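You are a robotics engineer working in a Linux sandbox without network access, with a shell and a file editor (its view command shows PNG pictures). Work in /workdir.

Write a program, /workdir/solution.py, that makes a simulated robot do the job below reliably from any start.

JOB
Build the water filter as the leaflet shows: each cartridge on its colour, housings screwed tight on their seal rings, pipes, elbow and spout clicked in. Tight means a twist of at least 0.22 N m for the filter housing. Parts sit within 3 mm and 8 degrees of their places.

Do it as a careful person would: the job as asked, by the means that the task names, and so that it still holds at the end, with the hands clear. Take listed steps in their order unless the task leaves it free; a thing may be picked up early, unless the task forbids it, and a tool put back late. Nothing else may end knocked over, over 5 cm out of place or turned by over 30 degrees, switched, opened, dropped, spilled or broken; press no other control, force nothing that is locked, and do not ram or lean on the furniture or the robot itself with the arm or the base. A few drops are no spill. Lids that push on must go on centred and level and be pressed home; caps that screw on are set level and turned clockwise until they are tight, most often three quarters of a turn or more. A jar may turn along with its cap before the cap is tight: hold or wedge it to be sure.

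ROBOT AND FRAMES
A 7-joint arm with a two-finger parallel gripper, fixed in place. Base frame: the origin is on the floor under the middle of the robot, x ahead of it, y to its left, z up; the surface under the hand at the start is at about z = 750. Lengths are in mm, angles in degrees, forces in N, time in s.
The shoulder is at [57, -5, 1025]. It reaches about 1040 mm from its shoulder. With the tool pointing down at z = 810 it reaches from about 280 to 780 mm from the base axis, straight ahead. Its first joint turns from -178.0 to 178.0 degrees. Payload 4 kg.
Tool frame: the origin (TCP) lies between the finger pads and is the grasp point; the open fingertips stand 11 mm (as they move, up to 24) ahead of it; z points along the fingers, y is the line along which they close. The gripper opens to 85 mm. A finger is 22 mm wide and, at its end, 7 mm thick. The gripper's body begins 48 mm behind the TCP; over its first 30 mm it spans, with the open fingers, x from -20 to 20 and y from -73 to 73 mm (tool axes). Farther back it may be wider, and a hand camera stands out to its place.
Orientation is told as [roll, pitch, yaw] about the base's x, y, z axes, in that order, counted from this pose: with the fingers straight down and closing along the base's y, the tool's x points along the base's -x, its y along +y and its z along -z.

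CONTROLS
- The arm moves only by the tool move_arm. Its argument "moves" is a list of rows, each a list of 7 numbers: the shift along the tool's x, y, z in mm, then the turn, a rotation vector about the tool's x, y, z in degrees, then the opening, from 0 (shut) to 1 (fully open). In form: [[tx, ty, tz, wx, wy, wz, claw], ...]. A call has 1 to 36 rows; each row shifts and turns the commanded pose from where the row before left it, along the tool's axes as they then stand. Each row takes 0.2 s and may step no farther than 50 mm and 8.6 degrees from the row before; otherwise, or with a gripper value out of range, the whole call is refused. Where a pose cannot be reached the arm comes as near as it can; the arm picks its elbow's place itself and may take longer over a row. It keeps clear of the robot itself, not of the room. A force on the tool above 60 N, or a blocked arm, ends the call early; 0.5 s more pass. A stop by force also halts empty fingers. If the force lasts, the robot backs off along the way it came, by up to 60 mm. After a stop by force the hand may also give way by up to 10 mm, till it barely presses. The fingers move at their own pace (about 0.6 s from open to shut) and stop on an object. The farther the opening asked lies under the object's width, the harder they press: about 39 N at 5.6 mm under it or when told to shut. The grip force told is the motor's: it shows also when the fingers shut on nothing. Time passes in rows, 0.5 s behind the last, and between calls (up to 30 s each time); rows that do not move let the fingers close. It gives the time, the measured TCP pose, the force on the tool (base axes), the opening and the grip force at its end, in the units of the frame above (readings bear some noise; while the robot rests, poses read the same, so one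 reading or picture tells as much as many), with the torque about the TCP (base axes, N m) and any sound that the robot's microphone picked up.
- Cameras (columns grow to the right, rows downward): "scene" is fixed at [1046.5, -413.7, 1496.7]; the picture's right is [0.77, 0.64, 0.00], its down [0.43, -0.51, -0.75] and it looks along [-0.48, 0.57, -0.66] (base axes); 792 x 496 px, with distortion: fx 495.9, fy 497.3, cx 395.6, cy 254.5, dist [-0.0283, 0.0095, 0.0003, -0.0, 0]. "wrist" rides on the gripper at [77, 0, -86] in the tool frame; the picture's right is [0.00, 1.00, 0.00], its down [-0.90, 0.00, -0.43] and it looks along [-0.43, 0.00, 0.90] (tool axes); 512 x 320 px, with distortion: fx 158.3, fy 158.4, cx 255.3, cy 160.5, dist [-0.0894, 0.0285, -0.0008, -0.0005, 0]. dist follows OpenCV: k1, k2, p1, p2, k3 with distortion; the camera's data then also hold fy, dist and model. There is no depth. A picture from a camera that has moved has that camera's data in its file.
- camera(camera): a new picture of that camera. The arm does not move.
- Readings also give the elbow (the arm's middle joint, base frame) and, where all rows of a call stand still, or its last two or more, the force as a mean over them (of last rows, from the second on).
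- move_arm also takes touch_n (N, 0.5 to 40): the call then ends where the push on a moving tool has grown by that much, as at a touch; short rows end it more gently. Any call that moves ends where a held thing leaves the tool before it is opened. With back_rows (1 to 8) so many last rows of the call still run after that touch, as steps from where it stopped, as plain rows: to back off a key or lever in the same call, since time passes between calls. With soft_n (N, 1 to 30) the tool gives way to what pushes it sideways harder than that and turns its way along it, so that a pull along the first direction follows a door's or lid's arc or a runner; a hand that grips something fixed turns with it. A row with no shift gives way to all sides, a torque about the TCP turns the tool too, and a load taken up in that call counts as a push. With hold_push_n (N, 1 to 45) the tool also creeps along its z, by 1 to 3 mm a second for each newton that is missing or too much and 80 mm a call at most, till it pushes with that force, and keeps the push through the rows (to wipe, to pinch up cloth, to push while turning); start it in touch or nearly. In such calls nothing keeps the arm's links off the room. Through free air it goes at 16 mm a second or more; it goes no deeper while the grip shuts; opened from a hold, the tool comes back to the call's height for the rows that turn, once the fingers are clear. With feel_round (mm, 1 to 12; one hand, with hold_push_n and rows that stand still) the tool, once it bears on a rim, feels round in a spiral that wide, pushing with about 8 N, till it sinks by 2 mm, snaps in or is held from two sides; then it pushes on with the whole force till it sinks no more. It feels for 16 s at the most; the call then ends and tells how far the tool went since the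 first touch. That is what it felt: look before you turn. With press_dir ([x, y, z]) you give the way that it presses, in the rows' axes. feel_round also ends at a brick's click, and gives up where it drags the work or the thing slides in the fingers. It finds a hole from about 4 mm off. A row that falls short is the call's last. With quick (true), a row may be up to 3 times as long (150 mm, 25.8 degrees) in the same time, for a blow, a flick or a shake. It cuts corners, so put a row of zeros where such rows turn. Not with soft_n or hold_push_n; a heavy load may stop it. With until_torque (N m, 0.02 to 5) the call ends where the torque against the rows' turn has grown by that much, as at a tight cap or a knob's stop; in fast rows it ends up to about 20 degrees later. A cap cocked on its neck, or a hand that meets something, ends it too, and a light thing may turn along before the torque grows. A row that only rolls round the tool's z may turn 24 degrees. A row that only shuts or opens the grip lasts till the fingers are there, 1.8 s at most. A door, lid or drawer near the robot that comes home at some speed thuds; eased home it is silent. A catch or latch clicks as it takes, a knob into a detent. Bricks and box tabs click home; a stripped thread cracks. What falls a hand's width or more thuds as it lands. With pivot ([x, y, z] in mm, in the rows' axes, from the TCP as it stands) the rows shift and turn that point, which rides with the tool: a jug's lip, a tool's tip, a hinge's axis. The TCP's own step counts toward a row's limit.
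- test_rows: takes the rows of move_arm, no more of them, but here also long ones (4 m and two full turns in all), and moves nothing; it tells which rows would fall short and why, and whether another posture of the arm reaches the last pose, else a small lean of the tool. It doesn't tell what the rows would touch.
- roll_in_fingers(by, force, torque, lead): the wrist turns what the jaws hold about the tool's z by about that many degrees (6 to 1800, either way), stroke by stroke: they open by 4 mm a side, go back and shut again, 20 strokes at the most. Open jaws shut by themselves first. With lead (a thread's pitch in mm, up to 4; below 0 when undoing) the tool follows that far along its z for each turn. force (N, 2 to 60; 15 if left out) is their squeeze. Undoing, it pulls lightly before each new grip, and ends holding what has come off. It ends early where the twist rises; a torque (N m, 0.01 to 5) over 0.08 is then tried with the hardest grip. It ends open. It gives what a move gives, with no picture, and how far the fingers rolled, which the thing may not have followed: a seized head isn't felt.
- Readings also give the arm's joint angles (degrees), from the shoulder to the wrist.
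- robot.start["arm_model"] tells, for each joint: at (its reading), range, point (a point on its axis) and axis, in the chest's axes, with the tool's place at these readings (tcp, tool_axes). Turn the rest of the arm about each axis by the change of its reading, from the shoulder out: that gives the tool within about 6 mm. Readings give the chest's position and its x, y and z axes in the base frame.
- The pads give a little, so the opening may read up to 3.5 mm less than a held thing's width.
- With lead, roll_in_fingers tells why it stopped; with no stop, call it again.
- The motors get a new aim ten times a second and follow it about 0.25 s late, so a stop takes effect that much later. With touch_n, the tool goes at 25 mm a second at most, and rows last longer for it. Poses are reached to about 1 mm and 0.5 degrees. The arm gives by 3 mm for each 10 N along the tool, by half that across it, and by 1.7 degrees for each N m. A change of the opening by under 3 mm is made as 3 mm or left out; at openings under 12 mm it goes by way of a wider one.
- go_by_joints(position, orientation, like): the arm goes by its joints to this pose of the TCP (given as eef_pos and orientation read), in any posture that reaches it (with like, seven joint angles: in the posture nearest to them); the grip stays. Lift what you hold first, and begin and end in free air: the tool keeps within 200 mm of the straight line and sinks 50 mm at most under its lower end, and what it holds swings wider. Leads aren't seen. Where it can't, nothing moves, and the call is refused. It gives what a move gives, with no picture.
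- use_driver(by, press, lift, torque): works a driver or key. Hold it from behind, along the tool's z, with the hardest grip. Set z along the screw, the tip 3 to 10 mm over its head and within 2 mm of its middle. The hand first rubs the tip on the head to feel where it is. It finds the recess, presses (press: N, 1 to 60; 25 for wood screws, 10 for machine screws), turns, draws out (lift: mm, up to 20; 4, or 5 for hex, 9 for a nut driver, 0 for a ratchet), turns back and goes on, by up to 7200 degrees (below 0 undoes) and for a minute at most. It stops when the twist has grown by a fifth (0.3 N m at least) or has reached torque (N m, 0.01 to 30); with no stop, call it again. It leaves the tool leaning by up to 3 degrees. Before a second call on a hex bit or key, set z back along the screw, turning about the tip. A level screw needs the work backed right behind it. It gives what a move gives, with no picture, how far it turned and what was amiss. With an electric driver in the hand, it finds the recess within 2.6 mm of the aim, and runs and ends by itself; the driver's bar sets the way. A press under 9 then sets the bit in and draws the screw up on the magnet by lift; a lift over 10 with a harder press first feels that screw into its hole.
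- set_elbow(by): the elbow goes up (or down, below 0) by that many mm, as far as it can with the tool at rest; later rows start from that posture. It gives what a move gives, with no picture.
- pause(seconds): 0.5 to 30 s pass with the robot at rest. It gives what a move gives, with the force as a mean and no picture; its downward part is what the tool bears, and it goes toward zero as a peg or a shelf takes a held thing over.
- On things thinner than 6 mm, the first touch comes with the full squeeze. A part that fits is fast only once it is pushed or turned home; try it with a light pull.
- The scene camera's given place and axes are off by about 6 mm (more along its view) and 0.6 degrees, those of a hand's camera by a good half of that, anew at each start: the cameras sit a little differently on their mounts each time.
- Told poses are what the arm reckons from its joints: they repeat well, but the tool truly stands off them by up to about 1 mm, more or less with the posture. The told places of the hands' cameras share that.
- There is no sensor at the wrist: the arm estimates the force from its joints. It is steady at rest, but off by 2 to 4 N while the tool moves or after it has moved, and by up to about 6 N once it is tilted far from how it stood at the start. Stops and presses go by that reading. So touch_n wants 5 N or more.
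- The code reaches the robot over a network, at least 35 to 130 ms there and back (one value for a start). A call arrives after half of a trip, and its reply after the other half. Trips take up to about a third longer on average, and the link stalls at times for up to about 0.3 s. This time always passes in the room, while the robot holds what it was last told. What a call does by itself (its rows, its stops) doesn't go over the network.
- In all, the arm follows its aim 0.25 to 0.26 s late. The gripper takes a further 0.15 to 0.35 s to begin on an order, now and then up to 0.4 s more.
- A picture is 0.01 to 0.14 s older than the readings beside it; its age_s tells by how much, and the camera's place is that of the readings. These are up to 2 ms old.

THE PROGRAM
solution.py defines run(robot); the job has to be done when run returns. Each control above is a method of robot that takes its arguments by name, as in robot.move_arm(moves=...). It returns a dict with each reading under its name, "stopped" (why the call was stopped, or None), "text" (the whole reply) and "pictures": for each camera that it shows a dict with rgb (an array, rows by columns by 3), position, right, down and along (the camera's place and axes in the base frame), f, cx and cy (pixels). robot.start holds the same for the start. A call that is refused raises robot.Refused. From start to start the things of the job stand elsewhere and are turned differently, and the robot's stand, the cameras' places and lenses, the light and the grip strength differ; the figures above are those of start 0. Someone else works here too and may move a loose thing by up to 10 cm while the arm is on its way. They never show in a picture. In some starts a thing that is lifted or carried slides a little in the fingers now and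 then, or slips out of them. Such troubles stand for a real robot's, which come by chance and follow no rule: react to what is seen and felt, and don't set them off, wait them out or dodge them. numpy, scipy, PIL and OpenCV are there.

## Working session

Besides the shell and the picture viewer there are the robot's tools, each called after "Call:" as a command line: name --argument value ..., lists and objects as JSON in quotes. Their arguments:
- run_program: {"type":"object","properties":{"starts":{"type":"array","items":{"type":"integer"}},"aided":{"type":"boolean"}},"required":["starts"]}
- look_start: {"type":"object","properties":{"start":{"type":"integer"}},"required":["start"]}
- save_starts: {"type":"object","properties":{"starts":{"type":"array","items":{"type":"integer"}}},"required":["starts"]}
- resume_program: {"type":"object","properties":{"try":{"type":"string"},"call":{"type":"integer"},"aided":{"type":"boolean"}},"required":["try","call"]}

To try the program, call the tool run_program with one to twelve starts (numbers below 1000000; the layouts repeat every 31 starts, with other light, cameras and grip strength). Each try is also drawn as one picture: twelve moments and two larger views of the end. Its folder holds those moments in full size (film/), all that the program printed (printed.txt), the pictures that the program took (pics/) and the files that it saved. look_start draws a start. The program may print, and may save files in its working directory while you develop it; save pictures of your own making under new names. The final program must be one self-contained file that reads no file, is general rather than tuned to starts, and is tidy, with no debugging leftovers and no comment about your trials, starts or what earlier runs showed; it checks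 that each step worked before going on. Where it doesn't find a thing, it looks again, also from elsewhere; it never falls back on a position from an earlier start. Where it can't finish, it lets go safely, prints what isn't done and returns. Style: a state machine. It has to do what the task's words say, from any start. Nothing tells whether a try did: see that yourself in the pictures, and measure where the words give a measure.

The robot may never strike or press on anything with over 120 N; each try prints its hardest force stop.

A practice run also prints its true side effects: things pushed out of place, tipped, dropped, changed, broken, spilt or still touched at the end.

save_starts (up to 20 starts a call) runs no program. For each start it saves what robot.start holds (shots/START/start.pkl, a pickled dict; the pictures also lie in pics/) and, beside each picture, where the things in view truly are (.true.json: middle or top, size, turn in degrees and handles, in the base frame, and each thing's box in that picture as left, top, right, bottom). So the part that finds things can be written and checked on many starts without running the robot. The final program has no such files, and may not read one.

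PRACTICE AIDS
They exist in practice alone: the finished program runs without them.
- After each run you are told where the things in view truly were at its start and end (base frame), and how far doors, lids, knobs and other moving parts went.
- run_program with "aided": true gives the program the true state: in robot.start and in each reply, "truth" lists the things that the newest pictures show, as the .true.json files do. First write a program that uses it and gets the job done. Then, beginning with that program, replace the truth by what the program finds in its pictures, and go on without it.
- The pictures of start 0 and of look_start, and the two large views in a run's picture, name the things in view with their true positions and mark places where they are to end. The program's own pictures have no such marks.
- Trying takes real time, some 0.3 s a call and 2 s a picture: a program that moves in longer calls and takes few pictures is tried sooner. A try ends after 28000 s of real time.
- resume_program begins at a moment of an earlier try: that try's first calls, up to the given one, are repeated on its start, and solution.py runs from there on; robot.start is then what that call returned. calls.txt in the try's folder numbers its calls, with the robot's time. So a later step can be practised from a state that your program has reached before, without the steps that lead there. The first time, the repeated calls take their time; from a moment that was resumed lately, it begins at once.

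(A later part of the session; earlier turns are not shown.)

Call:
run_program --starts '[253,254,275,276,277,278,279,280,281,282,283,284]'

```text
start 253: the program ran to its end; ended at 1247 s after 864 calls; force stops 0; side effects: none; picture: runs/037_start253/film.png
truly, at the start (base frame, mm): filter base middle [482.0, 334.0, 781.0], turned -45.0 degrees; seal ring middle [310.0, 297.0, 766.0], turned -45.0 degrees; sediment cartridge middle [260.0, 400.0, 805.0], turned -43.0 degrees; seal ring middle [377.0, 230.0, 766.0], turned -45.0 degrees; carbon cartridge middle [212.0, 554.0, 805.0], turned 153.0 degrees; seal ring middle [444.0, 163.0, 766.0], turned -45.0 degrees; mineral cartridge middle [169.0, 456.0, 805.0], turned -131.0 degrees; filter housing middle [712.0, 192.0, 818.0], turned 130.0 degrees; filter housing middle [587.0, 45.0, 818.0], turned 159.0 degrees; filter housing middle [509.0, 99.0, 818.0], turned 128.0 degrees; link pipe middle [362.0, 532.0, 775.0], turned -45.0 degrees; link pipe middle [186.0, 272.0, 758.0], turned 112.0 degrees; inlet elbow middle [304.0, 632.0, 765.0], turned -41.0 degrees; filter spout middle [740.0, 133.0, 828.0], turned -45.0 degrees; filter kit tray middle [439.0, 292.0, 770.0], turned -45.0 degrees
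truly, at the end (base frame, mm): filter base middle [481.0, 334.0, 781.0], turned -45.0 degrees; seal ring middle [497.0, 349.0, 793.0], turned -65.0 degrees; sediment cartridge middle [436.0, 409.0, 841.0], turned -70.0 degrees; seal ring middle [556.0, 290.0, 793.0], turned -53.0 degrees; carbon cartridge middle [496.0, 349.0, 841.0], turned 119.0 degrees; seal ring middle [437.0, 409.0, 793.0], turned -21.0 degrees; mineral cartridge middle [556.0, 289.0, 841.0], turned -160.0 degrees; filter housing middle [557.0, 289.0, 859.0], turned 153.0 degrees; filter housing middle [437.0, 410.0, 859.0], turned -173.0 degrees; filter housing middle [497.0, 349.0, 859.0], turned 149.0 degrees; link pipe middle [422.0, 334.0, 811.0], turned -45.0 degrees; link pipe middle [482.0, 274.0, 811.0], turned 135.0 degrees; inlet elbow middle [351.0, 405.0, 811.0], turned -45.0 degrees; filter spout middle [530.0, 196.0, 865.0], turned -46.0 degrees; filter kit tray middle [439.0, 292.0, 770.0], turned -45.0 degrees; filter leaflet middle [606.0, 544.0, 883.0], turned -50.0 degrees
done 13 t=1246 real=1586 13:The water filter is built.

start 254: the program ran to its end; ended at 1371 s after 921 calls; force stops 0; side effects: none; picture: runs/037_start254/film.png
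truly, at the start (base frame, mm): filter base middle [568.0, 299.0, 781.0], turned -45.0 degrees; seal ring middle [396.0, 262.0, 766.0], turned -45.0 degrees; sediment cartridge middle [376.0, 382.0, 805.0], turned 161.0 degrees; seal ring middle [463.0, 194.0, 766.0], turned -45.0 degrees; carbon cartridge middle [327.0, 468.0, 805.0], turned 122.0 degrees; seal ring middle [530.0, 127.0, 766.0], turned -45.0 degrees; mineral cartridge middle [236.0, 358.0, 805.0], turned -78.0 degrees; filter housing middle [778.0, 177.0, 818.0], turned -164.0 degrees; filter housing middle [703.0, 120.0, 818.0], turned -143.0 degrees; filter housing middle [694.0, -21.0, 818.0], turned 63.0 degrees; link pipe middle [402.0, 493.0, 773.0], turned -142.0 degrees; link pipe middle [276.0, 540.0, 771.0], turned 180.0 degrees; inlet elbow middle [350.0, 584.0, 766.0], turned 55.0 degrees; filter spout middle [790.0, 175.0, 767.0], turned -139.0 degrees; filter kit tray middle [525.0, 257.0, 770.0], turned -45.0 degrees
truly, at the end (base frame, mm): filter base middle [567.0, 298.0, 781.0], turned -45.0 degrees; seal ring middle [643.0, 253.0, 793.0], turned -85.0 degrees; sediment cartridge middle [523.0, 373.0, 841.0], turned 149.0 degrees; seal ring middle [582.0, 314.0, 793.0], turned -70.0 degrees; carbon cartridge middle [584.0, 314.0, 841.0], turned 87.0 degrees; seal ring middle [523.0, 373.0, 793.0], turned -64.0 degrees; mineral cartridge middle [644.0, 252.0, 841.0], turned -113.0 degrees; filter housing middle [643.0, 253.0, 859.0], turned -154.0 degrees; filter housing middle [583.0, 313.0, 859.0], turned -127.0 degrees; filter housing middle [523.0, 374.0, 859.0], turned 105.0 degrees; link pipe middle [568.0, 238.0, 811.0], turned -45.0 degrees; link pipe middle [508.0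, 299.0, 812.0], turned 135.0 degrees; inlet elbow middle [437.0, 369.0, 811.0], turned -45.0 degrees; filter spout middle [616.0, 157.0, 865.0], turned -44.0 degrees; filter kit tray middle [525.0, 256.0, 770.0], turned -45.0 degrees; filter leaflet middle [777.0, 457.0, 883.0], turned -46.0 degrees
done 13 t=1370 real=1742 13:The water filter is built.

start 275: the program ran to its end; ended at 1384 s after 917 calls; force stops 0; side effects: none; picture: runs/037_start275/film.png
truly, at the start (base frame, mm): filter base middle [493.0, 362.0, 781.0], turned -45.0 degrees; seal ring middle [321.0, 325.0, 766.0], turned -45.0 degrees; sediment cartridge middle [285.0, 558.0, 805.0], turned 143.0 degrees; seal ring middle [388.0, 258.0, 766.0], turned -45.0 degrees; carbon cartridge middle [329.0, 469.0, 805.0], turned -127.0 degrees; seal ring middle [456.0, 191.0, 766.0], turned -45.0 degrees; mineral cartridge middle [249.0, 479.0, 805.0], turned 91.0 degrees; filter housing middle [644.0, 220.0, 818.0], turned 17.0 degrees; filter housing middle [582.0, 68.0, 818.0], turned 115.0 degrees; filter housing middle [526.0, 140.0, 818.0], turned -128.0 degrees; link pipe middle [401.0, 534.0, 773.0], turned 59.0 degrees; link pipe middle [252.0, 614.0, 773.0], turned -120.0 degrees; inlet elbow middle [169.0, 406.0, 763.0], turned 123.0 degrees; filter spout middle [711.0, 183.0, 763.0], turned -89.0 degrees; filter kit tray middle [451.0, 320.0, 770.0], turned -45.0 degrees
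truly, at the end (base frame, mm): filter base middle [492.0, 361.0, 781.0], turned -45.0 degrees; seal ring middle [568.0, 316.0, 793.0], turned -67.0 degrees; sediment cartridge middle [448.0, 436.0, 841.0], turned 122.0 degrees; seal ring middle [507.0, 377.0, 793.0], turned -49.0 degrees; carbon cartridge middle [508.0, 376.0, 841.0], turned -174.0 degrees; seal ring middle [447.0, 436.0, 793.0], turned -28.0 degrees; mineral cartridge middle [569.0, 316.0, 841.0], turned 46.0 degrees; filter housing middle [568.0, 317.0, 859.0], turned 14.0 degrees; filter housing middle [447.0, 436.0, 859.0], turned 144.0 degrees; filter housing middle [508.0, 377.0, 859.0], turned -102.0 degrees; link pipe middle [493.0, 301.0, 812.0], turned 135.0 degrees; link pipe middle [433.0, 361.0, 811.0], turned 135.0 degrees; inlet elbow middle [361.0, 431.0, 812.0], turned -45.0 degrees; filter spout middle [542.0, 222.0, 865.0], turned -42.0 degrees; filter kit tray middle [451.0, 320.0, 770.0], turned -45.0 degrees; filter leaflet middle [708.0, 488.0, 883.0], turned -38.0 degrees
done 13 t=1384 real=1799 13:The water filter is built.

start 276: the program ran to its end; ended at 856 s after 611 calls; force stops 0; side effects: filter inlet on the floor; picture: runs/037_start276/film.png
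truly, at the start (base frame, mm): filter base middle [568.0, 370.0, 781.0], turned -45.0 degrees; seal ring middle [396.0, 332.0, 766.0], turned -45.0 degrees; sediment cartridge middle [334.0, 380.0, 805.0], turned 146.0 degrees; seal ring middle [463.0, 265.0, 766.0], turned -45.0 degrees; carbon cartridge middle [342.0, 548.0, 805.0], turned 104.0 degrees; seal ring middle [530.0, 198.0, 766.0], turned -45.0 degrees; mineral cartridge middle [206.0, 486.0, 805.0], turned 124.0 degrees; filter housing middle [731.0, 204.0, 818.0], turned -48.0 degrees; filter housing middle [745.0, 76.0, 818.0], turned 163.0 degrees; filter housing middle [586.0, 97.0, 818.0], turned 98.0 degrees; link pipe middle [473.0, 618.0, 771.0], turned -128.0 degrees; link pipe middle [381.0, 696.0, 771.0], turned -118.0 degrees; inlet elbow middle [303.0, 615.0, 768.0], turned 138.0 degrees; filter spout middle [890.0, 209.0, 758.0], turned 125.0 degrees; filter kit tray middle [525.0, 327.0, 770.0], turned -45.0 degrees
truly, at the end (base frame, mm): filter base middle [568.0, 370.0, 781.0], turned -45.0 degrees; seal ring middle [396.0, 332.0, 766.0], turned -45.0 degrees; sediment cartridge middle [334.0, 380.0, 805.0], turned 146.0 degrees; seal ring middle [463.0, 265.0, 766.0], turned -45.0 degrees; carbon cartridge middle [341.0, 548.0, 805.0], turned 105.0 degrees; seal ring middle [530.0, 198.0, 766.0], turned -45.0 degrees; mineral cartridge middle [206.0, 486.0, 805.0], turned 125.0 degrees; filter housing middle [731.0, 204.0, 818.0], turned -48.0 degrees; filter housing middle [745.0, 76.0, 818.0], turned 163.0 degrees; filter housing middle [586.0, 97.0, 818.0], turned 98.0 degrees; link pipe middle [508.0, 370.0, 812.0], turned 135.0 degrees; link pipe middle [568.0, 310.0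, 812.0], turned 135.0 degrees; inlet elbow middle [-77.0, 256.0, 8.0], turned -179.0 degrees; filter spout middle [890.0, 209.0, 758.0], turned 125.0 degrees
done 2 t=856 real=964 2:CARRY: the elbow slipped out of the fingers | 2:CARRY: the elbow slipped out of the fingers | 2:SURVEY: no elbow is found | 2:SURVEY: no elbow is found | 2:SURVEY: no elbow is found | 2:Not done: elbow, seal ring, seal ring, seal ring, sediment cartridge, carbon cartridge, mi

start 277: the program ran to its end; ended at 1315 s after 874 calls; force stops 0; side effects: none; picture: runs/037_start277/film.png
truly, at the start (base frame, mm): filter base middle [532.0, 264.0, 781.0], turned -45.0 degrees; seal ring middle [361.0, 226.0, 766.0], turned -45.0 degrees; sediment cartridge middle [327.0, 308.0, 805.0], turned 125.0 degrees; seal ring middle [428.0, 159.0, 766.0], turned -45.0 degrees; carbon cartridge middle [320.0, 397.0, 805.0], turned 132.0 degrees; seal ring middle [495.0, 92.0, 766.0], turned -45.0 degrees; mineral cartridge middle [208.0, 406.0, 805.0], turned 61.0 degrees; filter housing middle [687.0, 126.0, 818.0], turned -139.0 degrees; filter housing middle [584.0, 38.0, 818.0], turned 34.0 degrees; filter housing middle [675.0, -67.0, 818.0], turned 81.0 degrees; link pipe middle [407.0, 412.0, 773.0], turned 81.0 degrees; link pipe middle [392.0, 279.0, 773.0], turned 130.0 degrees; inlet elbow middle [120.0, 340.0, 758.0], turned -109.0 degrees; filter spout middle [600.0, -96.0, 766.0], turned -53.0 degrees; filter kit tray middle [490.0, 221.0, 770.0], turned -45.0 degrees
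truly, at the end (base frame, mm): filter base middle [532.0, 265.0, 781.0], turned -45.0 degrees; seal ring middle [487.0, 341.0, 793.0], turned -51.0 degrees; sediment cartridge middle [487.0, 342.0, 841.0], turned 124.0 degrees; seal ring middle [548.0, 280.0, 793.0], turned -66.0 degrees; carbon cartridge middle [548.0, 282.0, 841.0], turned 104.0 degrees; seal ring middle [607.0, 220.0, 793.0], turned -62.0 degrees; mineral cartridge middle [607.0, 222.0, 841.0], turned 22.0 degrees; filter housing middle [548.0, 281.0, 859.0], turned -136.0 degrees; filter housing middle [608.0, 221.0, 859.0], turned 33.0 degrees; filter housing middle [488.0, 341.0, 859.0], turned 125.0 degrees; link pipe middle [472.0, 266.0, 811.0], turned 135.0 degrees; link pipe middle [532.0, 206.0, 811.0], turned 135.0 degrees; inlet elbow middle [402.0, 337.0, 811.0], turned -48.0 degrees; filter spout middle [579.0, 126.0, 865.0], turned -45.0 degrees; filter kit tray middle [490.0, 222.0, 770.0], turned -45.0 degrees; filter leaflet middle [733.0, 426.0, 883.0], turned -46.0 degrees
done 13 t=1314 real=1631 13:The water filter is built.

start 278: the program ran to its end; ended at 1398 s after 929 calls; force stops 0; side effects: none; picture: runs/037_start278/film.png
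truly, at the start (base frame, mm): filter base middle [561.0, 225.0, 781.0], turned -46.0 degrees; seal ring middle [388.0, 191.0, 766.0], turned -46.0 degrees; sediment cartridge middle [307.0, 279.0, 805.0], turned -46.0 degrees; seal ring middle [454.0, 123.0, 766.0], turned -46.0 degrees; carbon cartridge middle [277.0, 422.0, 805.0], turned -145.0 degrees; seal ring middle [520.0, 54.0, 766.0], turned -46.0 degrees; mineral cartridge middle [237.0, 337.0, 805.0], turned -46.0 degrees; filter housing middle [792.0, 74.0, 818.0], turned -36.0 degrees; filter housing middle [675.0, -102.0, 818.0], turned 175.0 degrees; filter housing middle [605.0, 5.0, 818.0], turned -23.0 degrees; link pipe middle [459.0, 417.0, 775.0], turned -83.0 degrees; link pipe middle [247.0, 217.0, 771.0], turned 66.0 degrees; inlet elbow middle [336.0, 346.0, 763.0], turned -159.0 degrees; filter spout middle [558.0, -51.0, 766.0], turned -150.0 degrees; filter kit tray middle [517.0, 184.0, 770.0], turned -46.0 degrees
truly, at the end (base frame, mm): filter base middle [560.0, 226.0, 781.0], turned -46.0 degrees; seal ring middle [634.0, 180.0, 793.0], turned -74.0 degrees; sediment cartridge middle [516.0, 303.0, 841.0], turned -72.0 degrees; seal ring middle [575.0, 241.0, 793.0], turned -72.0 degrees; carbon cartridge middle [576.0, 242.0, 841.0], turned -175.0 degrees; seal ring middle [517.0, 302.0, 793.0], turned -58.0 degrees; mineral cartridge middle [635.0, 181.0, 841.0], turned -69.0 degrees; filter housing middle [635.0, 180.0, 859.0], turned -37.0 degrees; filter housing middle [576.0, 241.0, 859.0], turned -150.0 degrees; filter housing middle [517.0, 303.0, 859.0], turned -1.0 degrees; link pipe middle [500.0, 228.0, 812.0], turned -46.0 degrees; link pipe middle [559.0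, 167.0, 811.0], turned 134.0 degrees; inlet elbow middle [431.0, 300.0, 811.0], turned -49.0 degrees; filter spout middle [605.0, 86.0, 865.0], turned -46.0 degrees; filter kit tray middle [517.0, 184.0, 770.0], turned -46.0 degrees; filter leaflet middle [754.0, 412.0, 883.0], turned -38.0 degrees
done 13 t=1398 real=1781 13:The water filter is built.

start 279: the program ran to its end; ended at 1319 s after 873 calls; force stops 0; side effects: none; picture: runs/037_start279/film.png
truly, at the start (base frame, mm): filter base middle [637.0, 296.0, 781.0], turned -46.0 degrees; seal ring middle [465.0, 260.0, 766.0], turned -46.0 degrees; sediment cartridge middle [415.0, 374.0, 805.0], turned 34.0 degrees; seal ring middle [531.0, 193.0, 766.0], turned -46.0 degrees; carbon cartridge middle [383.0, 532.0, 805.0], turned -155.0 degrees; seal ring middle [598.0, 125.0, 766.0], turned -46.0 degrees; mineral cartridge middle [295.0, 381.0, 805.0], turned 29.0 degrees; filter housing middle [865.0, 148.0, 818.0], turned 127.0 degrees; filter housing middle [756.0, 102.0, 818.0], turned 76.0 degrees; filter housing middle [718.0, -25.0, 818.0], turned -10.0 degrees; link pipe middle [536.0, 577.0, 769.0], turned -122.0 degrees; link pipe middle [426.0, 306.0, 773.0], turned -122.0 degrees; inlet elbow middle [375.0, 466.0, 763.0], turned 71.0 degrees; filter spout middle [919.0, 46.0, 761.0], turned -122.0 degrees
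truly, at the end (base frame, mm): filter base middle [635.0, 295.0, 781.0], turned -46.0 degrees; seal ring middle [651.0, 310.0, 793.0], turned -50.0 degrees; sediment cartridge middle [591.0, 371.0, 841.0], turned 21.0 degrees; carbon cartridge middle [650.0, 309.0, 841.0], turned 175.0 degrees; seal ring middle [709.0, 249.0, 793.0], turned -118.0 degrees; mineral cartridge middle [709.0, 248.0, 841.0], turned -15.0 degrees; filter housing middle [710.0, 249.0, 859.0], turned 124.0 degrees; filter housing middle [651.0, 310.0, 859.0], turned 81.0 degrees; filter housing middle [592.0, 371.0, 859.0], turned 20.0 degrees; link pipe middle [634.0, 235.0, 812.0], turned 134.0 degrees; link pipe middle [575.0, 296.0, 811.0], turned -46.0 degrees; inlet elbow middle [506.0, 368.0, 812.0], turned -45.0 degrees; filter spout middle [679.0, 155.0, 865.0], turned -47.0 degrees; filter kit tray middle [594.0, 254.0, 770.0], turned -46.0 degrees; filter leaflet middle [821.0, 488.0, 883.0], turned -39.0 degrees
done 13 t=1319 real=1679 13:The water filter is built.

start 280: the program ran to its end; ended at 1686 s after 1078 calls; force stops 0; side effects: none; picture: runs/037_start280/film.png
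truly, at the start (base frame, mm): filter base middle [658.0, 359.0, 781.0], turned 133.0 degrees; seal ring middle [423.0, 366.0, 766.0], turned -47.0 degrees; sediment cartridge middle [443.0, 665.0, 805.0], turned 174.0 degrees; seal ring middle [488.0, 297.0, 766.0], turned -47.0 degrees; carbon cartridge middle [360.0, 470.0, 805.0], turned 25.0 degrees; seal ring middle [553.0, 228.0, 766.0], turned -47.0 degrees; mineral cartridge middle [239.0, 522.0, 805.0], turned 74.0 degrees; filter housing middle [902.0, 332.0, 813.0], turned -168.0 degrees; filter housing middle [781.0, 154.0, 818.0], turned -27.0 degrees; filter housing middle [667.0, 122.0, 818.0], turned 179.0 degrees; link pipe middle [502.0, 521.0, 773.0], turned -40.0 degrees; link pipe middle [330.0, 663.0, 771.0], turned 3.0 degrees; inlet elbow middle [350.0, 400.0, 763.0], turned 125.0 degrees; filter spout middle [855.0, 238.0, 763.0], turned 5.0 degrees; filter kit tray middle [552.0, 357.0, 770.0], turned -47.0 degrees
truly, at the end (base frame, mm): filter base middle [656.0, 358.0, 781.0], turned 133.0 degrees; seal ring middle [582.0, 406.0, 793.0], turned -68.0 degrees; sediment cartridge middle [697.0, 282.0, 841.0], turned 138.0 degrees; seal ring middle [640.0, 343.0, 793.0], turned -65.0 degrees; carbon cartridge middle [639.0, 344.0, 841.0], turned -11.0 degrees; seal ring middle [698.0, 282.0, 793.0], turned -40.0 degrees; mineral cartridge middle [582.0, 405.0, 841.0], turned 48.0 degrees; filter housing middle [582.0, 406.0, 859.0], turned 169.0 degrees; filter housing middle [640.0, 343.0, 859.0], turned -15.0 degrees; filter housing middle [697.0, 281.0, 859.0], turned -165.0 degrees; link pipe middle [715.0, 356.0, 811.0], turned -47.0 degrees; link pipe middle [658.0, 418.0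, 811.0], turned -47.0 degrees; inlet elbow middle [783.0, 282.0, 811.0], turned 130.0 degrees; filter spout middle [612.0, 499.0, 865.0], turned 132.0 degrees; filter kit tray middle [552.0, 357.0, 770.0], turned -47.0 degrees; filter leaflet middle [772.0, 608.0, 883.0], turned -38.0 degrees
done 13 t=1685 real=2222 12:PICK: the fingers closed to 0 mm, not on the spout | 13:The water filter is built.

start 281: the program ran to its end; ended at 1345 s after 881 calls; force stops 0; side effects: none; picture: runs/037_start281/film.png
truly, at the start (base frame, mm): filter base middle [513.0, 273.0, 781.0], turned -45.0 degrees; seal ring middle [341.0, 237.0, 766.0], turned -45.0 degrees; sediment cartridge middle [258.0, 282.0, 805.0], turned -65.0 degrees; seal ring middle [407.0, 169.0, 766.0], turned -45.0 degrees; carbon cartridge middle [323.0, 409.0, 805.0], turned 129.0 degrees; seal ring middle [474.0, 102.0, 766.0], turned -45.0 degrees; mineral cartridge middle [194.0, 353.0, 805.0], turned 13.0 degrees; filter housing middle [660.0, 130.0, 818.0], turned -46.0 degrees; filter housing middle [670.0, -38.0, 818.0], turned -153.0 degrees; filter housing middle [609.0, 79.0, 818.0], turned -40.0 degrees; link pipe middle [427.0, 484.0, 773.0], turned -50.0 degrees; link pipe middle [306.0, 477.0, 773.0], turned 35.0 degrees; inlet elbow middle [271.0, 515.0, 763.0], turned -160.0 degrees; filter spout middle [741.0, 132.0, 769.0], turned 12.0 degrees; filter kit tray middle [470.0, 231.0, 770.0], turned -45.0 degrees
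truly, at the end (base frame, mm): filter base middle [513.0, 275.0, 781.0], turned -45.0 degrees; seal ring middle [587.0, 230.0, 793.0], turned -89.0 degrees; sediment cartridge middle [469.0, 351.0, 841.0], turned -69.0 degrees; seal ring middle [529.0, 289.0, 793.0], turned -69.0 degrees; carbon cartridge middle [529.0, 291.0, 841.0], turned 96.0 degrees; seal ring middle [469.0, 351.0, 793.0], turned -59.0 degrees; mineral cartridge middle [589.0, 230.0, 841.0], turned -20.0 degrees; filter housing middle [528.0, 290.0, 859.0], turned -32.0 degrees; filter housing middle [469.0, 351.0, 859.0], turned -117.0 degrees; filter housing middle [588.0, 229.0, 859.0], turned -20.0 degrees; link pipe middle [453.0, 276.0, 811.0], turned -45.0 degrees; link pipe middle [513.0, 215.0, 811.0], turned -45.0 degrees; inlet elbow middle [383.0, 347.0, 811.0], turned -48.0 degrees; filter spout middle [560.0, 134.0, 865.0], turned -41.0 degrees; filter kit tray middle [470.0, 231.0, 770.0], turned -45.0 degrees; filter leaflet middle [730.0, 430.0, 883.0], turned -37.0 degrees
done 13 t=1345 real=1669 13:The water filter is built.

start 282: the program ran to its end; ended at 1397 s after 927 calls; force stops 0; side effects: none; picture: runs/037_start282/film.png
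truly, at the start (base frame, mm): filter base middle [643.0, 210.0, 781.0], turned -44.0 degrees; seal ring middle [472.0, 170.0, 766.0], turned -44.0 degrees; sediment cartridge middle [434.0, 416.0, 805.0], turned -81.0 degrees; seal ring middle [540.0, 104.0, 766.0], turned -44.0 degrees; carbon cartridge middle [432.0, 303.0, 805.0], turned -31.0 degrees; seal ring middle [608.0, 38.0, 766.0], turned -44.0 degrees; mineral cartridge middle [341.0, 324.0, 805.0], turned 66.0 degrees; filter housing middle [810.0, 84.0, 818.0], turned -102.0 degrees; filter housing middle [834.0, -45.0, 818.0], turned -44.0 degrees; filter housing middle [755.0, -75.0, 818.0], turned 115.0 degrees; link pipe middle [588.0, 534.0, 768.0], turned -174.0 degrees; link pipe middle [443.0, 559.0, 764.0], turned 133.0 degrees; inlet elbow middle [396.0, 164.0, 765.0], turned 119.0 degrees; filter spout middle [856.0, 13.0, 763.0], turned -13.0 degrees
truly, at the end (base frame, mm): filter base middle [643.0, 211.0, 781.0], turned -44.0 degrees; seal ring middle [720.0, 167.0, 793.0], turned -81.0 degrees; sediment cartridge middle [598.0, 286.0, 841.0], turned -94.0 degrees; seal ring middle [658.0, 226.0, 793.0], turned -87.0 degrees; carbon cartridge middle [660.0, 227.0, 841.0], turned -48.0 degrees; seal ring middle [598.0, 286.0, 793.0], turned -68.0 degrees; mineral cartridge middle [719.0, 168.0, 841.0], turned 38.0 degrees; filter housing middle [659.0, 227.0, 859.0], turned -102.0 degrees; filter housing middle [720.0, 167.0, 859.0], turned -30.0 degrees; filter housing middle [598.0, 286.0, 859.0], turned 145.0 degrees; link pipe middle [584.0, 211.0, 812.0], turned 136.0 degrees; link pipe middle [645.0, 151.0, 811.0], turned -44.0 degrees; inlet elbow middle [512.0, 280.0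, 811.0], turned -44.0 degrees; filter spout middle [692.0, 72.0, 865.0], turned -44.0 degrees; filter kit tray middle [601.0, 167.0, 770.0], turned -44.0 degrees; filter leaflet middle [865.0, 315.0, 883.0], turned -46.0 degrees
done 13 t=1396 real=1741 13:The water filter is built.

start 283: the program ran to its end; ended at 1386 s after 943 calls; force stops 0; side effects: none; picture: runs/037_start283/film.png
truly, at the start (base frame, mm): filter base middle [603.0, 264.0, 781.0], turned -45.0 degrees; seal ring middle [431.0, 226.0, 766.0], turned -45.0 degrees; sediment cartridge middle [387.0, 348.0, 805.0], turned -169.0 degrees; seal ring middle [499.0, 159.0, 766.0], turned -45.0 degrees; carbon cartridge middle [371.0, 477.0, 805.0], turned 10.0 degrees; seal ring middle [566.0, 92.0, 766.0], turned -45.0 degrees; mineral cartridge middle [276.0, 400.0, 805.0], turned -54.0 degrees; filter housing middle [796.0, 148.0, 818.0], turned -160.0 degrees; filter housing middle [814.0, 16.0, 818.0], turned -24.0 degrees; filter housing middle [697.0, -60.0, 818.0], turned 33.0 degrees; link pipe middle [502.0, 516.0, 771.0], turned 12.0 degrees; link pipe middle [269.0, 267.0, 768.0], turned 130.0 degrees; inlet elbow middle [318.0, 298.0, 763.0], turned 167.0 degrees; filter spout middle [595.0, -13.0, 766.0], turned -52.0 degrees
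truly, at the end (base frame, mm): filter base middle [604.0, 265.0, 781.0], turned -45.0 degrees; seal ring middle [619.0, 281.0, 793.0], turned -52.0 degrees; sediment cartridge middle [559.0, 342.0, 841.0], turned 176.0 degrees; seal ring middle [680.0, 220.0, 793.0], turned -84.0 degrees; carbon cartridge middle [620.0, 282.0, 841.0], turned -26.0 degrees; seal ring middle [559.0, 340.0, 793.0], turned -48.0 degrees; mineral cartridge middle [679.0, 221.0, 841.0], turned -93.0 degrees; filter housing middle [679.0, 221.0, 859.0], turned -159.0 degrees; filter housing middle [619.0, 281.0, 859.0], turned -6.0 degrees; filter housing middle [559.0, 341.0, 859.0], turned 68.0 degrees; link pipe middle [604.0, 206.0, 812.0], turned -45.0 degrees; link pipe middle [544.0, 266.0, 811.0], turned 135.0 degrees; inlet elbow middle [473.0, 337.0, 812.0], turned -45.0 degrees; filter spout middle [651.0, 126.0, 865.0], turned -46.0 degrees; filter kit tray middle [561.0, 222.0, 770.0], turned -45.0 degrees; filter leaflet middle [808.0, 391.0, 883.0], turned -49.0 degrees
done 13 t=1386 real=1731 13:The water filter is built.

start 284: the program ran to its end; ended at 1365 s after 953 calls; force stops 0; side effects: none; picture: runs/037_start284/film.png
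truly, at the start (base frame, mm): filter base middle [482.0, 334.0, 781.0], turned -45.0 degrees; seal ring middle [310.0, 297.0, 766.0], turned -45.0 degrees; sediment cartridge middle [260.0, 400.0, 805.0], turned -43.0 degrees; seal ring middle [377.0, 230.0, 766.0], turned -45.0 degrees; carbon cartridge middle [212.0, 554.0, 805.0], turned 153.0 degrees; seal ring middle [444.0, 163.0, 766.0], turned -45.0 degrees; mineral cartridge middle [169.0, 456.0, 805.0], turned -131.0 degrees; filter housing middle [712.0, 192.0, 818.0], turned 130.0 degrees; filter housing middle [587.0, 45.0, 818.0], turned 159.0 degrees; filter housing middle [509.0, 99.0, 818.0], turned 128.0 degrees; link pipe middle [362.0, 532.0, 775.0], turned -45.0 degrees; link pipe middle [186.0, 272.0, 758.0], turned 112.0 degrees; inlet elbow middle [304.0, 632.0, 765.0], turned -41.0 degrees; filter spout middle [740.0, 133.0, 828.0], turned -45.0 degrees; filter kit tray middle [439.0, 292.0, 770.0], turned -45.0 degrees; filter leaflet middle [606.0, 544.0, 883.0], turned -50.0 degrees
truly, at the end (base frame, mm): filter base middle [481.0, 335.0, 781.0], turned -45.0 degrees; seal ring middle [437.0, 412.0, 793.0], turned -74.0 degrees; sediment cartridge middle [437.0, 411.0, 841.0], turned -54.0 degrees; seal ring middle [497.0, 350.0, 793.0], turned -68.0 degrees; carbon cartridge middle [498.0, 352.0, 841.0], turned 116.0 degrees; seal ring middle [556.0, 290.0, 793.0], turned -52.0 degrees; mineral cartridge middle [558.0, 291.0, 841.0], turned 178.0 degrees; filter housing middle [557.0, 290.0, 859.0], turned 85.0 degrees; filter housing middle [437.0, 411.0, 859.0], turned -172.0 degrees; filter housing middle [497.0, 351.0, 859.0], turned 155.0 degrees; link pipe middle [422.0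, 336.0, 812.0], turned -45.0 degrees; link pipe middle [481.0, 276.0, 812.0], turned 135.0 degrees; inlet elbow middle [352.0, 408.0, 811.0], turned -47.0 degrees; filter spout middle [529.0, 197.0, 865.0], turned -44.0 degrees; filter kit tray middle [439.0, 292.0, 770.0], turned -45.0 degrees; filter leaflet middle [606.0, 544.0, 883.0], turned -50.0 degrees
done 13 t=1364 real=1743 13:The water filter is built.
```

```bash
cd /workdir; grep -B16 -A3 "slipped out" runs/037_start276/log.txt | grep -v "view\|paus" | sed -e 's/   *\. / /' -e 's/; the commanded pose is now the measured one//' | cut -c1-150; grep -h "plan elbow" runs/037_start276/log.txt; echo; for r in runs/0{22,23,24,26,31,35,37}_start*; do grep -B1 "PRINT.*slipped out" $r/log.txt | grep -v "^--" | paste - - | sed -e 's/   *\. / /' -e 's/F \[.*PRINT//' -e 's/ out of the fingers//' -e "s/{'touch_n': \([0-9]*\)}/t\1/" -e "s|^|${r#runs/} |" | cut -c1-110; done
```

```text
206|293  measure elbow 0.90/211 moved [0.6 -0.3 0.6] at [301.8 615.3 767.6] up [0.33, 0.94, 0.07]
206|293  near 0.95/94 [0.5 -0.2 0.1]
207|295 move 2 {'touch_n': 15} p [318.1 613.9 798.5] F [-0.1 0.2 0.8] Mz -0.18 w 24.4 g0   
208|296 move 3 {'touch_n': 9} p [317.1 615.0 785.5] F [-1.0 1.2 1.4] Mz -0.13 w 24.4 g0   
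209|297 move 1  p [317.1 615.0 785.5] F [-0.9 1.2 1.4] Mz -0.14 w 15.7 g39   
210|298 move 2  p [317.1 615.0 785.5] F [-1.0 1.2 1.4] Mz -0.15 w 15.7 g38   
211|300 move 5 {'touch_n': 11} p [317.5 614.9 805.9] F [-0.4 0.9 -0.3] Mz 0.01 w 15.7 g39   
211|300 CARRY 2 elbow real 403
213|301  inhand 0.71/75 loose 0.73   [0.0 0.0 0.2 -0.7 -0.5 1.5]
214|303 move 6  p [317.1 614.2 930.3] F [-1.2 1.3 0.2] Mz -0.01 w 15.7 g39   
215|306 move 10  p [89.3 579.3 931.1] F [0.5 1.3 0.6] Mz -0.05 w 15.7 g39   
216|311 move 9 {'touch_n': 15} p [89.2 580.1 812.0] F [-0.9 0.1 0.6] Mz -0.13 w 0.0 g32 stopped in row 9: the held thing left the tool  
216|311 PRINT CARRY: the elbow slipped out of the fingers
216|311 RECOVER 2 elbow real 418
217|312 move 3  p [89.8 578.6 837.3] F [-1.9 1.4 0.0] Mz -0.15 w 0.0 g31   
217|312 SURVEY 2 elbow real 419
--
322|471 move 8 {'touch_n': 15} p [123.7 590.1 807.9] F [0.0 0.1 1.2] Mz 0.19 w 47.3 g0   
324|472  measure elbow 0.87/221 moved [-0.1 -0.1 0.1] at [77.7 591.0 757.7] up [0.0, 1.0, 0.0]
324|472  near 0.69/84 [-0.0 -0.0 0.3]
325|474 move 2 {'touch_n': 15} p [101.6 590.3 786.9] F [1.0 0.7 0.9] Mz 0.24 w 47.3 g0   
326|475 move 3 {'touch_n': 9} p [92.0 591.2 776.8] F [1.5 1.8 0.8] Mz 0.32 w 47.3 g0   
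327|477 move 1  p [92.1 591.1 776.9] F [1.4 1.8 0.7] Mz 0.34 w 36.8 g39   
328|478 move 2  p [92.1 591.1 776.9] F [1.4 1.8 0.7] Mz 0.34 w 36.8 g38   
329|480 move 5 {'touch_n': 11} p [92.1 590.7 797.5] F [0.8 1.5 0.1] Mz 0.24 w 36.8 g39   
329|480 CARRY 2 elbow real 590
331|481  inhand 0.27/56 loose 0.61   [-0.0 -0.0 0.0 0.0 0.0 0.0]
332|483 move 6  p [91.5 591.7 927.4] F [1.1 0.5 0.3] Mz 0.18 w 36.8 g38   
333|485 move 29  p [172.4 580.2 933.3] F [0.0 0.6 0.3] Mz 0.04 w 0.0 g31 stopped in row 6: the held thing left the tool thud, thud 
333|485 PRINT CARRY: the elbow slipped out of the fingers
333|485 RECOVER 2 elbow real 595
334|486 move 3  p [189.7 577.5 950.7] F [0.3 0.4 0.7] Mz 0.08 w 0.0 g31  thud 
334|486 SURVEY 2 elbow real 596
200|279  plan elbow park cost 13.7 w15 gc1.4 lean 3>3 r 692>586
262|370  plan elbow park cost 12.7 w36 gc1.4 lean 0>0 r 616>598
283|400  plan elbow park cost 12.7 w36 gc1.4 lean 0>0 r 572>598
318|457  plan elbow seat yaw -90 cost 7.9 w36 gc1.4 lean 44>44 r 598>631

022_start129 541|751 move 4 t11 p [506.7 97.9 910.9]  PICK: the housing slipped
023_start140 292|434 move 8  p [581.5 393.9 926.7]  CARRY: the seal ring slipped
023_start140 913|1336 move 5 t11 p [860.9 32.9 869.9]  RECOVER: the spout slipped
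023_start145 802|1124 move 5 t11 p [391.8 562.8 810.2]  PICK: the carbon cartridge slipped
024_start157 812|1178 move 9 t11 p [210.4 652.1 819.5]  PICK: the spout slipped
024_start159 198|311 move 6  p [205.5 556.4 925.9]  CARRY: the elbow slipped
024_start159 418|662 move 8  p [559.0 241.0 930.3]  CARRY: the seal ring slipped
024_start162 843|1252 move 30  p [667.9 44.2 941.4]  CARRY: the spout slipped
024_start168 198|293 move 24  p [294.7 475.2 942.0]  CARRY: the elbow slipped
026_start204 161|260 move 18  p [103.2 649.1 923.5]  CARRY: the elbow slipped
031_start230 162|247 move 6  p [271.6 651.2 895.0]  CARRY: the elbow slipped
031_start238 165|256 move 9 t15 p [69.6 581.9 797.5]  CARRY: the elbow slipped
031_start244 734|1055 move 6  p [643.3 217.7 1035.8]  CARRY: the housing slipped
035_start254 774|1114 move 5  p [523.1 372.3 1039.6]  CARRY: the housing slipped
035_start258 894|1352 move 36  p [208.5 556.3 949.2]  CARRY: the spout slipped
035_start258 954|1460 move 36  p [369.2 453.8 934.7]  CARRY: the spout slipped
035_start264 514|730 move 6  p [353.0 320.0 949.3]  CARRY: the mineral cartridge slipped
035_start268 219|319 move 8  p [151.4 632.2 941.4]  CARRY: the elbow slipped
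035_start268 278|412 move 5  p [266.5 604.0 914.9]  CARRY: the elbow slipped
035_start268 426|644 move 5 t11 p [367.7 289.3 808.6]  PICK: the seal ring slipped
035_start268 521|778 move 5 t11 p [394.9 257.9 808.8]  PICK: the seal ring slipped
035_start270 119|183 move 15  p [634.8 307.2 938.2]  CARRY: the pipe slipped
035_start270 724|1012 move 5  p [265.5 473.4 984.1]  CARRY: the mineral cartridge slipped
035_start274 1088|1563 move 5  p [794.7 100.9 889.8]  CARRY: the spout slipped
037_start276 216|311 move 9 t15 p [89.2 580.1 812.0]  CARRY: the elbow slipped
037_start276 333|485 move 29  p [172.4 580.2 933.3]  CARRY: the elbow slipped
```

View /workdir/runs/037_start276/film.png

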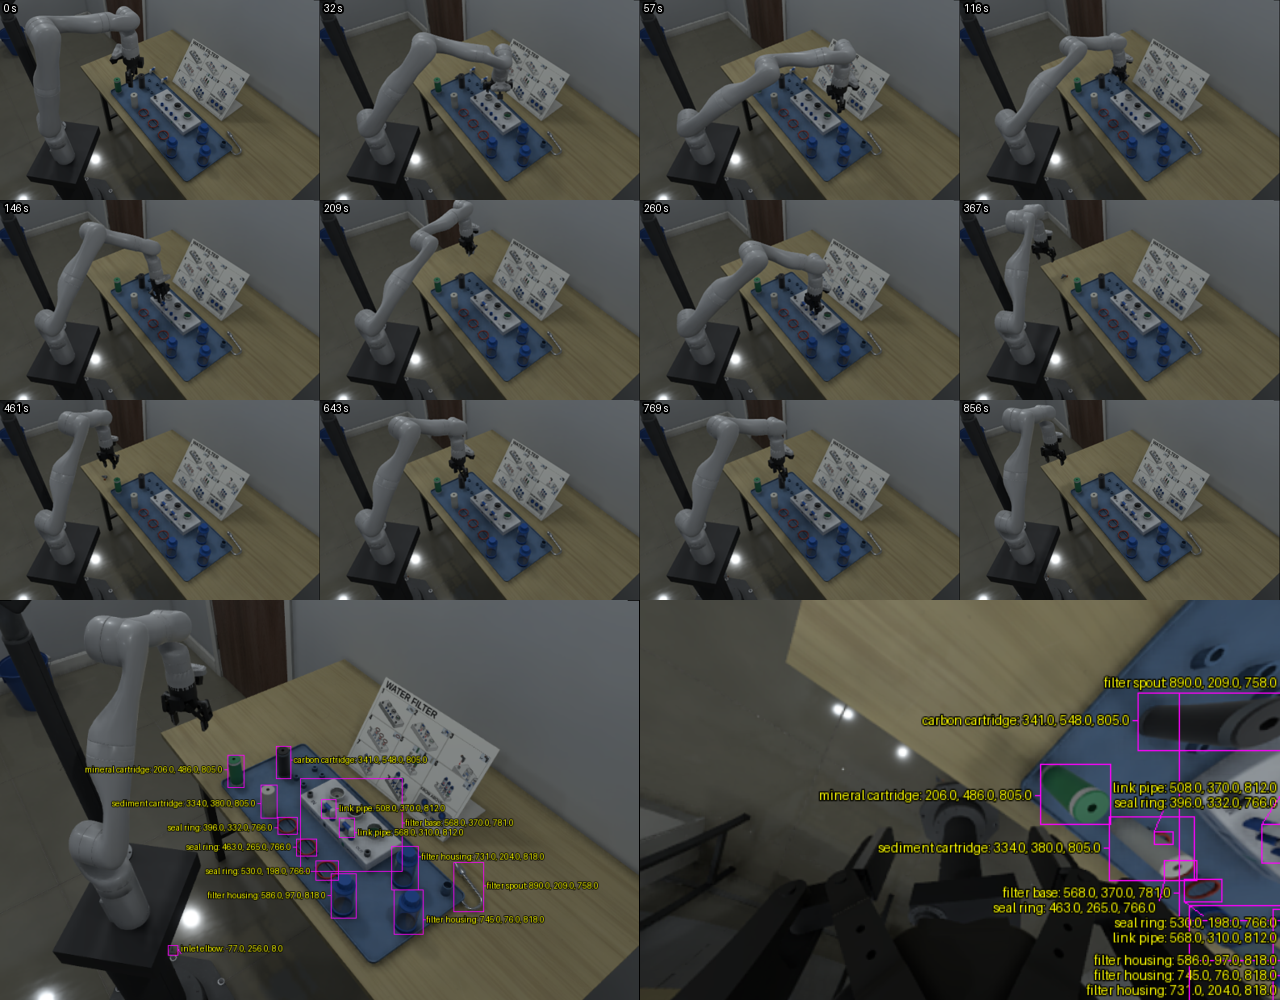

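```bash
cd /workdir; sed -n 110,300p src/i_plan.py; cat dev/t2.py
```

```text
    def free_spots(self, kind, count, away_from=None):
        """The roomiest places, well apart, where a part can be put down."""
        spots = self.scene.ground
        spots = spots[(np.abs(np.hypot(*spots[:, :2].T) - 540) < 180)]
        if away_from is not None:
            spots = spots[np.linalg.norm(spots[:, :2] - away_from[:2], axis=1) > 190]
        tall = self.points[self.points[:, 2] > TRAY_Z + 12]
        room = np.minimum(KDTree(tall[:, :2]).query(spots[:, :2])[0], 140)
        flat = KDTree(self.points[:, :2]).query(spots[:, :2])[0]
        room = np.where(flat > min(kind.shape.reach + 6, 45), room + 0.2 * np.minimum(flat, 80), 0)
        chosen = []
        while len(chosen) < count and room.size and room.max() > 50:
            chosen.append(spots[room.argmax()])
            room[np.linalg.norm(spots - chosen[-1], axis=1) < 90] = 0
        return chosen

    def parking_places(self, kind, T, count, away_from=None):
        """Stops for a part that is turned like T: each lists where it comes to rest, then where else it may be let go.

        A round part that lies can also be stood up, and one on its head laid down; one on a single stem must lie.
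        """
        rest, ways = kind.nearest_rest(T), []
        topples, hang = kind.swivels and rest.orientation is UPRIGHT, LEGS if kind is BARS else 0
        if not topples:
            as_held = rest.orientation @ aligning(T[2, :3], rest.orientation[2, :3])
            ways += [(yaw, [(rest.orientation, hang), (as_held, hang + 2)]) for yaw in np.arange(0, rest.period, 45)]
        if topples or rest.orientation is UPSIDE_DOWN:
            sides = [other.orientation for other in kind.rests if abs(other.orientation[2, 2]) < 0.5]
            ways += [(yaw, [(side, 0), (side, 8), (side, 14)]) for side in sides for yaw in range(0, 360, 45)]
        if kind.round and rest.orientation is not UPRIGHT:
            ways.append((0, [(UPRIGHT, 0)]))
        stops = [[Place(shift(*spot[:2], 0) @ turn(Z, yaw) @ resting(kind.shape, orientation, spot[2] + drop))
                  for orientation, drop in way]
                 for spot, (yaw, way) in product(self.free_spots(kind, count, away_from), ways)]
        return [stop for stop in stops if kind.shape.gap(stop[0].pose, self.points) > 4]


class Planner:
    """Chooses the next transfer that brings a part nearer to its goal: directly, by way of a new grasp, or after
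    another part has been moved out of the way."""

    def __init__(self, scene, kinematics):
        self.scene, self.kinematics = scene, kinematics
        self.failed = []  # (kind, grasp) of picks that went wrong

    def room(self, *without):
        return Room(self.scene, self.kinematics, *without)

    def doubt(self, kind, grasp):
        return 2.5 * sum(kind is other and np.abs(untwist(inverse(bad.pose) @ grasp.pose)).max() < 8
                         for other, bad in self.failed)

    def lift(self, thing):
        """How far a part goes straight up to come free of what it stands in or over."""
        if thing.kind is HOUSINGS and self.scene.over_base(thing.middle) and thing.pose[2, 2] > 0.9:
            return max(TRAY_Z + DECK + 105 - thing.pose[2, 3], 20.0)
        return 40.0 if thing.kind is SPOUTS else 20.0

    def starts(self, thing, grasps, *without):
        """How each grasp can take the part where it is."""
        room, place = self.room(thing, *without), Place(thing.pose, self.lift(thing))
        return [room.hold(thing.kind, place, grasp) for grasp in grasps]

    def ease(self, thing, *without):
        grasps = thing.kind.grasps
        return min(hold.cost + grasp.cost for grasp, hold in zip(grasps, self.starts(thing, grasps, *without)))

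    def cheapest(self, thing, grasps, starts, routes):
        options = [Transfer(hold.cost + grasp.cost + route.cost + self.doubt(thing.kind, grasp), thing, grasp,
                            hold.twin, route.place)
                   for grasp, hold, route in zip(grasps, starts, routes) if np.isfinite(hold.cost + route.cost)]
        return min(options, key=lambda transfer: transfer.cost, default=NO_TRANSFER)

    @staticmethod
    def route(room, kind, place, grasp, onward=0.0):
        cost, twin = room.hold(kind, place, grasp)
        return NO_ROUTE if twin is None else Route(cost + onward, place._replace(pose=place.pose @ twin))

    def by_way_of(self, room, kind, grasps, routes, stops, usable, limit=np.inf):
        """The routes, bettered for the usable grasps by leaving the part at a stop and taking it anew."""
        better = list(routes)
        takers = sorted(zip(kind.grasps, routes), key=lambda pair: pair[0].cost + pair[1].cost)
        for stop in stops:
            onward = limit
            for grasp, route in takers:
                if grasp.cost + route.cost < onward:
                    onward = min(onward, room.hold(kind, stop[0], grasp).cost + grasp.cost + route.cost)
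            for i, (k, place) in product(usable, enumerate(stop)):
                if onward + REGRASP + k < better[i].cost:
                    route = self.route(room, kind, place, grasps[i], onward + REGRASP + k)
                    better[i] = route if route.cost < better[i].cost else better[i]
        return better

    def aside(self, thing, away_from, effort=PLAIN):
        """The transfer that takes a part to a free spot."""
        room, grasps = self.room(thing), thing.kind.grasps_for(thing.pose, effort)
        starts = self.starts(thing, grasps)
        usable = [i for i, hold in enumerate(starts) if hold.twin is not None]
        stops = room.parking_places(thing.kind, thing.pose, 2, away_from)
        routes = self.by_way_of(room, thing.kind, grasps, [NO_ROUTE] * len(grasps), stops, usable, 0.0)
        return self.cheapest(thing, grasps, starts, routes)

    def neighbours(self, thing, point):
        """The other loose parts, from the nearest to a point onward."""
        return sorted((other for other in self.scene.things if other is not thing and not other.mounted),
                      key=lambda other: np.linalg.norm(other.middle[:2] - point[:2]))

    def plan(self, thing, goal):
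        transfers = (self.plan_with(thing, goal, effort) for effort in (PLAIN, SKEWED, CRAMPED))
        return next((transfer for transfer in transfers if transfer is not NO_TRANSFER), NO_TRANSFER)

    def plan_with(self, thing, goal, effort):
        if thing.kind is BARS:
            return self.aside(thing, goal.pose[:3, 3], effort)
        kind, room, grasps = thing.kind, self.room(thing), thing.kind.grasps_for(thing.pose, effort)
        routes = [self.route(room, kind, goal, grasp, WOBBLE * (kind is SPOUTS and grasp.width < 12))
                  for grasp in kind.grasps]
        routes += [NO_ROUTE] * (len(grasps) - len(routes))
        for other, height in product(self.neighbours(thing, goal.pose[:3, 3]), np.linspace(0, goal.rise, 3)):
            gap = kind.shape.distance(apply(inverse(raised(goal.pose, height)), other.skin)).min()
            if gap < (120 if all(route is NO_ROUTE for route in routes) else 1):
                return self.aside(other, goal.pose[:3, 3], effort)
        starts = self.starts(thing, grasps)
        best = self.cheapest(thing, grasps, starts, routes)
        if best.cost > (REGRASP + 2) * (2 if kind.swivels else 1):
            usable = [i for i, hold in enumerate(starts) if hold.twin is not None]
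            stops = room.parking_places(kind, thing.pose, 3)
            roomy = any(np.hypot(*(Thing(kind, stop[0].pose).middle - thing.middle)[:2]) < 15 for stop in stops)
            parked = self.by_way_of(room, kind, grasps, routes, stops, usable, np.inf if roomy else DETOUR)
            best = self.cheapest(thing, grasps, starts, parked)
        return self.after_clearing(thing, grasps, routes, best)

    def push(self, thing, home, pushes, twins=None):
        """The best way to press a part home, and the tool's pose once it is there."""
        room = self.room(thing)
        options = [(room.hold(thing.kind, Place(home), push, twins), push) for push in pushes]
        hold, push = min(options, key=lambda option: option[0].cost + option[1].cost)
        if hold.twin is None:
            raise Trouble(f'the {thing.kind.name} cannot be pressed')
        return push, home @ hold.twin @ push.pose

    def swivel(self, thing, angle):
        """The grasp, and the tool's poses, that turn a seated part by as much of an angle as one stroke can."""
        room, best = self.room(thing), Stroke(np.inf, None, None)
        for grasp, whole in product(thing.kind.grasps_for(thing.pose, SKEWED), (angle, angle - 360 * np.sign(angle))):
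            cost = grasp.cost + abs(whole) / 120
            if cost < best.cost:
                cost += room.hold(thing.kind, Place(thing.pose, 0.0), grasp).cost
            if cost < best.cost:
                tools = [thing.pose @ turn(Z, part) @ grasp.pose
                         for part in np.linspace(0, whole, 2 + int(abs(whole) / 6))]
                free = list(takewhile(lambda T: self.kinematics.solve(tools[0], T) is not None
                                      and room.hand_gap(T, grasp.width) > 0, tools))
                while len(free) > 1 and np.isinf(room.access(thing.kind.shape, free[-1], grasp, 0.0)):
                    free.pop()
                left = abs(whole) * (len(tools) - len(free)) / (len(tools) - 1)
                cost += (left > 0) * (REGRASP + left / 15)
                best = Stroke(cost, grasp, free) if len(free) > 1 and cost < best.cost else best
        if best.grasp is None:
            raise Trouble(f'the {thing.kind.name} cannot be turned')
        return best

    def shove(self, thing):
        """The ends of the stroke that should push a part to where it is easiest to take; None if there is none."""
        kind, room, best = thing.kind, self.room(thing), Stroke(np.inf, None, None)
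        tall, ground = KDTree(room.points[room.points[:, 2] > TRAY_Z + 12, :2]), KDTree(self.scene.ground[:, :2])
        for point, radius in kind.shape.knots():
            point = apply(thing.pose, point)
            lever, tools = point - thing.middle, room.nudges(point, radius)
            for way, length in product(map(heading, range(0, 360, 30)), (25, 50, 75)):
                angle = np.degrees(np.cross(lever, length * way)[2] / (lever @ lever + (0.6 * kind.shape.reach) ** 2))
                pushed = shift(length * way) @ about(point, turn(Z, angle)) @ thing.pose
                after = Thing(kind, kind.lying(pushed, self.scene.floor(point + length * way)))
                gaps = np.minimum(tall.query(after.skin[:, :2])[0], HORIZON)
                cost = length / 40 + 12 * (gaps < 4).mean() - gaps.min() / 10
                cost += max(np.hypot(*after.middle[:2]) - 750, 0) / 25
                if abs(angle) < 50 and cost < best.cost and ground.query(after.middle[:2])[0] < 25:
                    ends = next(filter(None, (room.sweep(thing, tool, way, length) for tool in tools)), None)
                    cost += min(self.ease(after, thing), DETOUR) + self.scene.mistrust(ends[0]) if ends else np.inf
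                    best = Stroke(cost, None, ends) if cost < best.cost else best
        return best.tools

    def after_clearing(self, thing, grasps, routes, best):
        """The first move of a cheaper plan that takes neighbours out of the way, if there is one."""
        if best.cost < REGRASP:
            return best
        near = self.neighbours(thing, thing.middle)[:4]
        routes = [route._replace(cost=min(route.cost, DETOUR)) for route in routes]

        def cost_without(*group):
            return self.cheapest(thing, grasps, self.starts(thing, grasps, *group), routes).cost
exec(open('/workdir/dev/survey.py').read().split("if __name")[0])
import os
def load(s):
    if isinstance(s,str):
        d=pickle.load(open(s,'rb')); sc=Scene(); sc.base,sc.tray,sc.leaflet,sc.ground=d['base'],d['tray'],d['leaflet'],d['ground']; sc.things=[Thing(KINDS[k],T,m) for k,T,m in d['things']]
        return sc
    if not os.path.exists(f'dev/sc{s}.pkl'):
        d=pickle.load(open(f'dev/scene{s}.pkl','rb')); sc=Scene(); sc.base,sc.tray,sc.leaflet=d['base'],d['tray'],d['leaflet']; sc.things=[Thing(KINDS[k],T) for k,T in d['things']]
        V,B=survey(s); sc.map_ground(V[1:])
        for t in sc.things: t.pose=sc.measure(t,V[1:]).pose
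        pickle.dump(dict(base=sc.base,tray=sc.tray,leaflet=sc.leaflet,ground=sc.ground,things=[(KINDS.index(t.kind),t.pose,t.mounted) for t in sc.things]),open(f'dev/sc{s}.pkl','wb'))
    return load(f'dev/sc{s}.pkl')
def simulate(sc,kin,name,only=None):
    P=Planner(sc,kin); o=name+' '; t0=time.time()
    steps=[(PIPES,a,PLUGGED) for a in PIPE_SEATS]+[(ELBOWS,INLET,PLUGGED)]+[(RINGS,a,SLIPPED_ON) for a in NECKS]+[(k,a,LOWERED_IN) for k,a in zip(CARTRIDGES,NECKS)]+[(HOUSINGS,a,SCREWED_ON) for a in NECKS]+[(SPOUTS,OUTLET,PLUGGED)]
    for kind,at,S in steps:
        goal=Place(sc.base@shift(*at,S.release),S.rise,True); home=sc.base@shift(*at,S.home)
        th=min(sc.loose(kind),key=P.ease)
        for n in range(7):
            if only and kind not in only: break
            t1=time.time(); tr=P.plan(th,goal); dt=time.time()-t1
            if not np.isfinite(tr.cost): o+=kind.name[:3]+':NONE '; break
            a=tr.thing.pose@tr.twin@tr.grasp.pose; b=tr.place.pose@tr.grasp.pose
            o+='%s%s(%.1f w%d %d>%d%s) '%(tr.thing.kind.name[:3],'' if tr.place.seat else '-park',tr.cost,tr.grasp.width,angle_between(a[:3,2],-Z),angle_between(b[:3,2],-Z),' t%d'%dt if dt>8 else '') if tr.cost>2.5 or not tr.place.seat or n else ''
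            tr.thing.pose=tr.place.pose
            if not tr.place.seat: tr.thing.pose=tr.thing.kind.lying(tr.thing.pose,sc.floor(tr.thing.middle)); continue
            for k in range(5):
                yaw=untwist(inverse(home)@th.pose)[5]
                if not kind.swivels or abs(yaw)<3: break
                try: t1=time.time(); _,g,tools=P.swivel(th,-yaw); o+='t%d:'%(time.time()-t1)
                except Trouble: o+='NOSWIVEL '; break
                th.pose=tools[-1]@inverse(g.pose); o+='sw%d(w%d l%d) '%(yaw,g.width,angle_between(tools[0][:3,2],-Z))
            break
        if kind.pushes:
            try: P.push(th,home,kind.pushes)
            except Trouble: o+='NOPUSH:%s '%kind.name
        th.mounted=True; th.pose=home
    print(o,'t%.0f'%(time.time()-t0),flush=True)
if __name__=='__main__':
  for s in [int(a) for a in sys.argv[1:]] or LAY:
    simulate(load(s),Kinematics(pickle.load(open(f'shots/{s}/start.pkl','rb'))),'L%d'%s)
```

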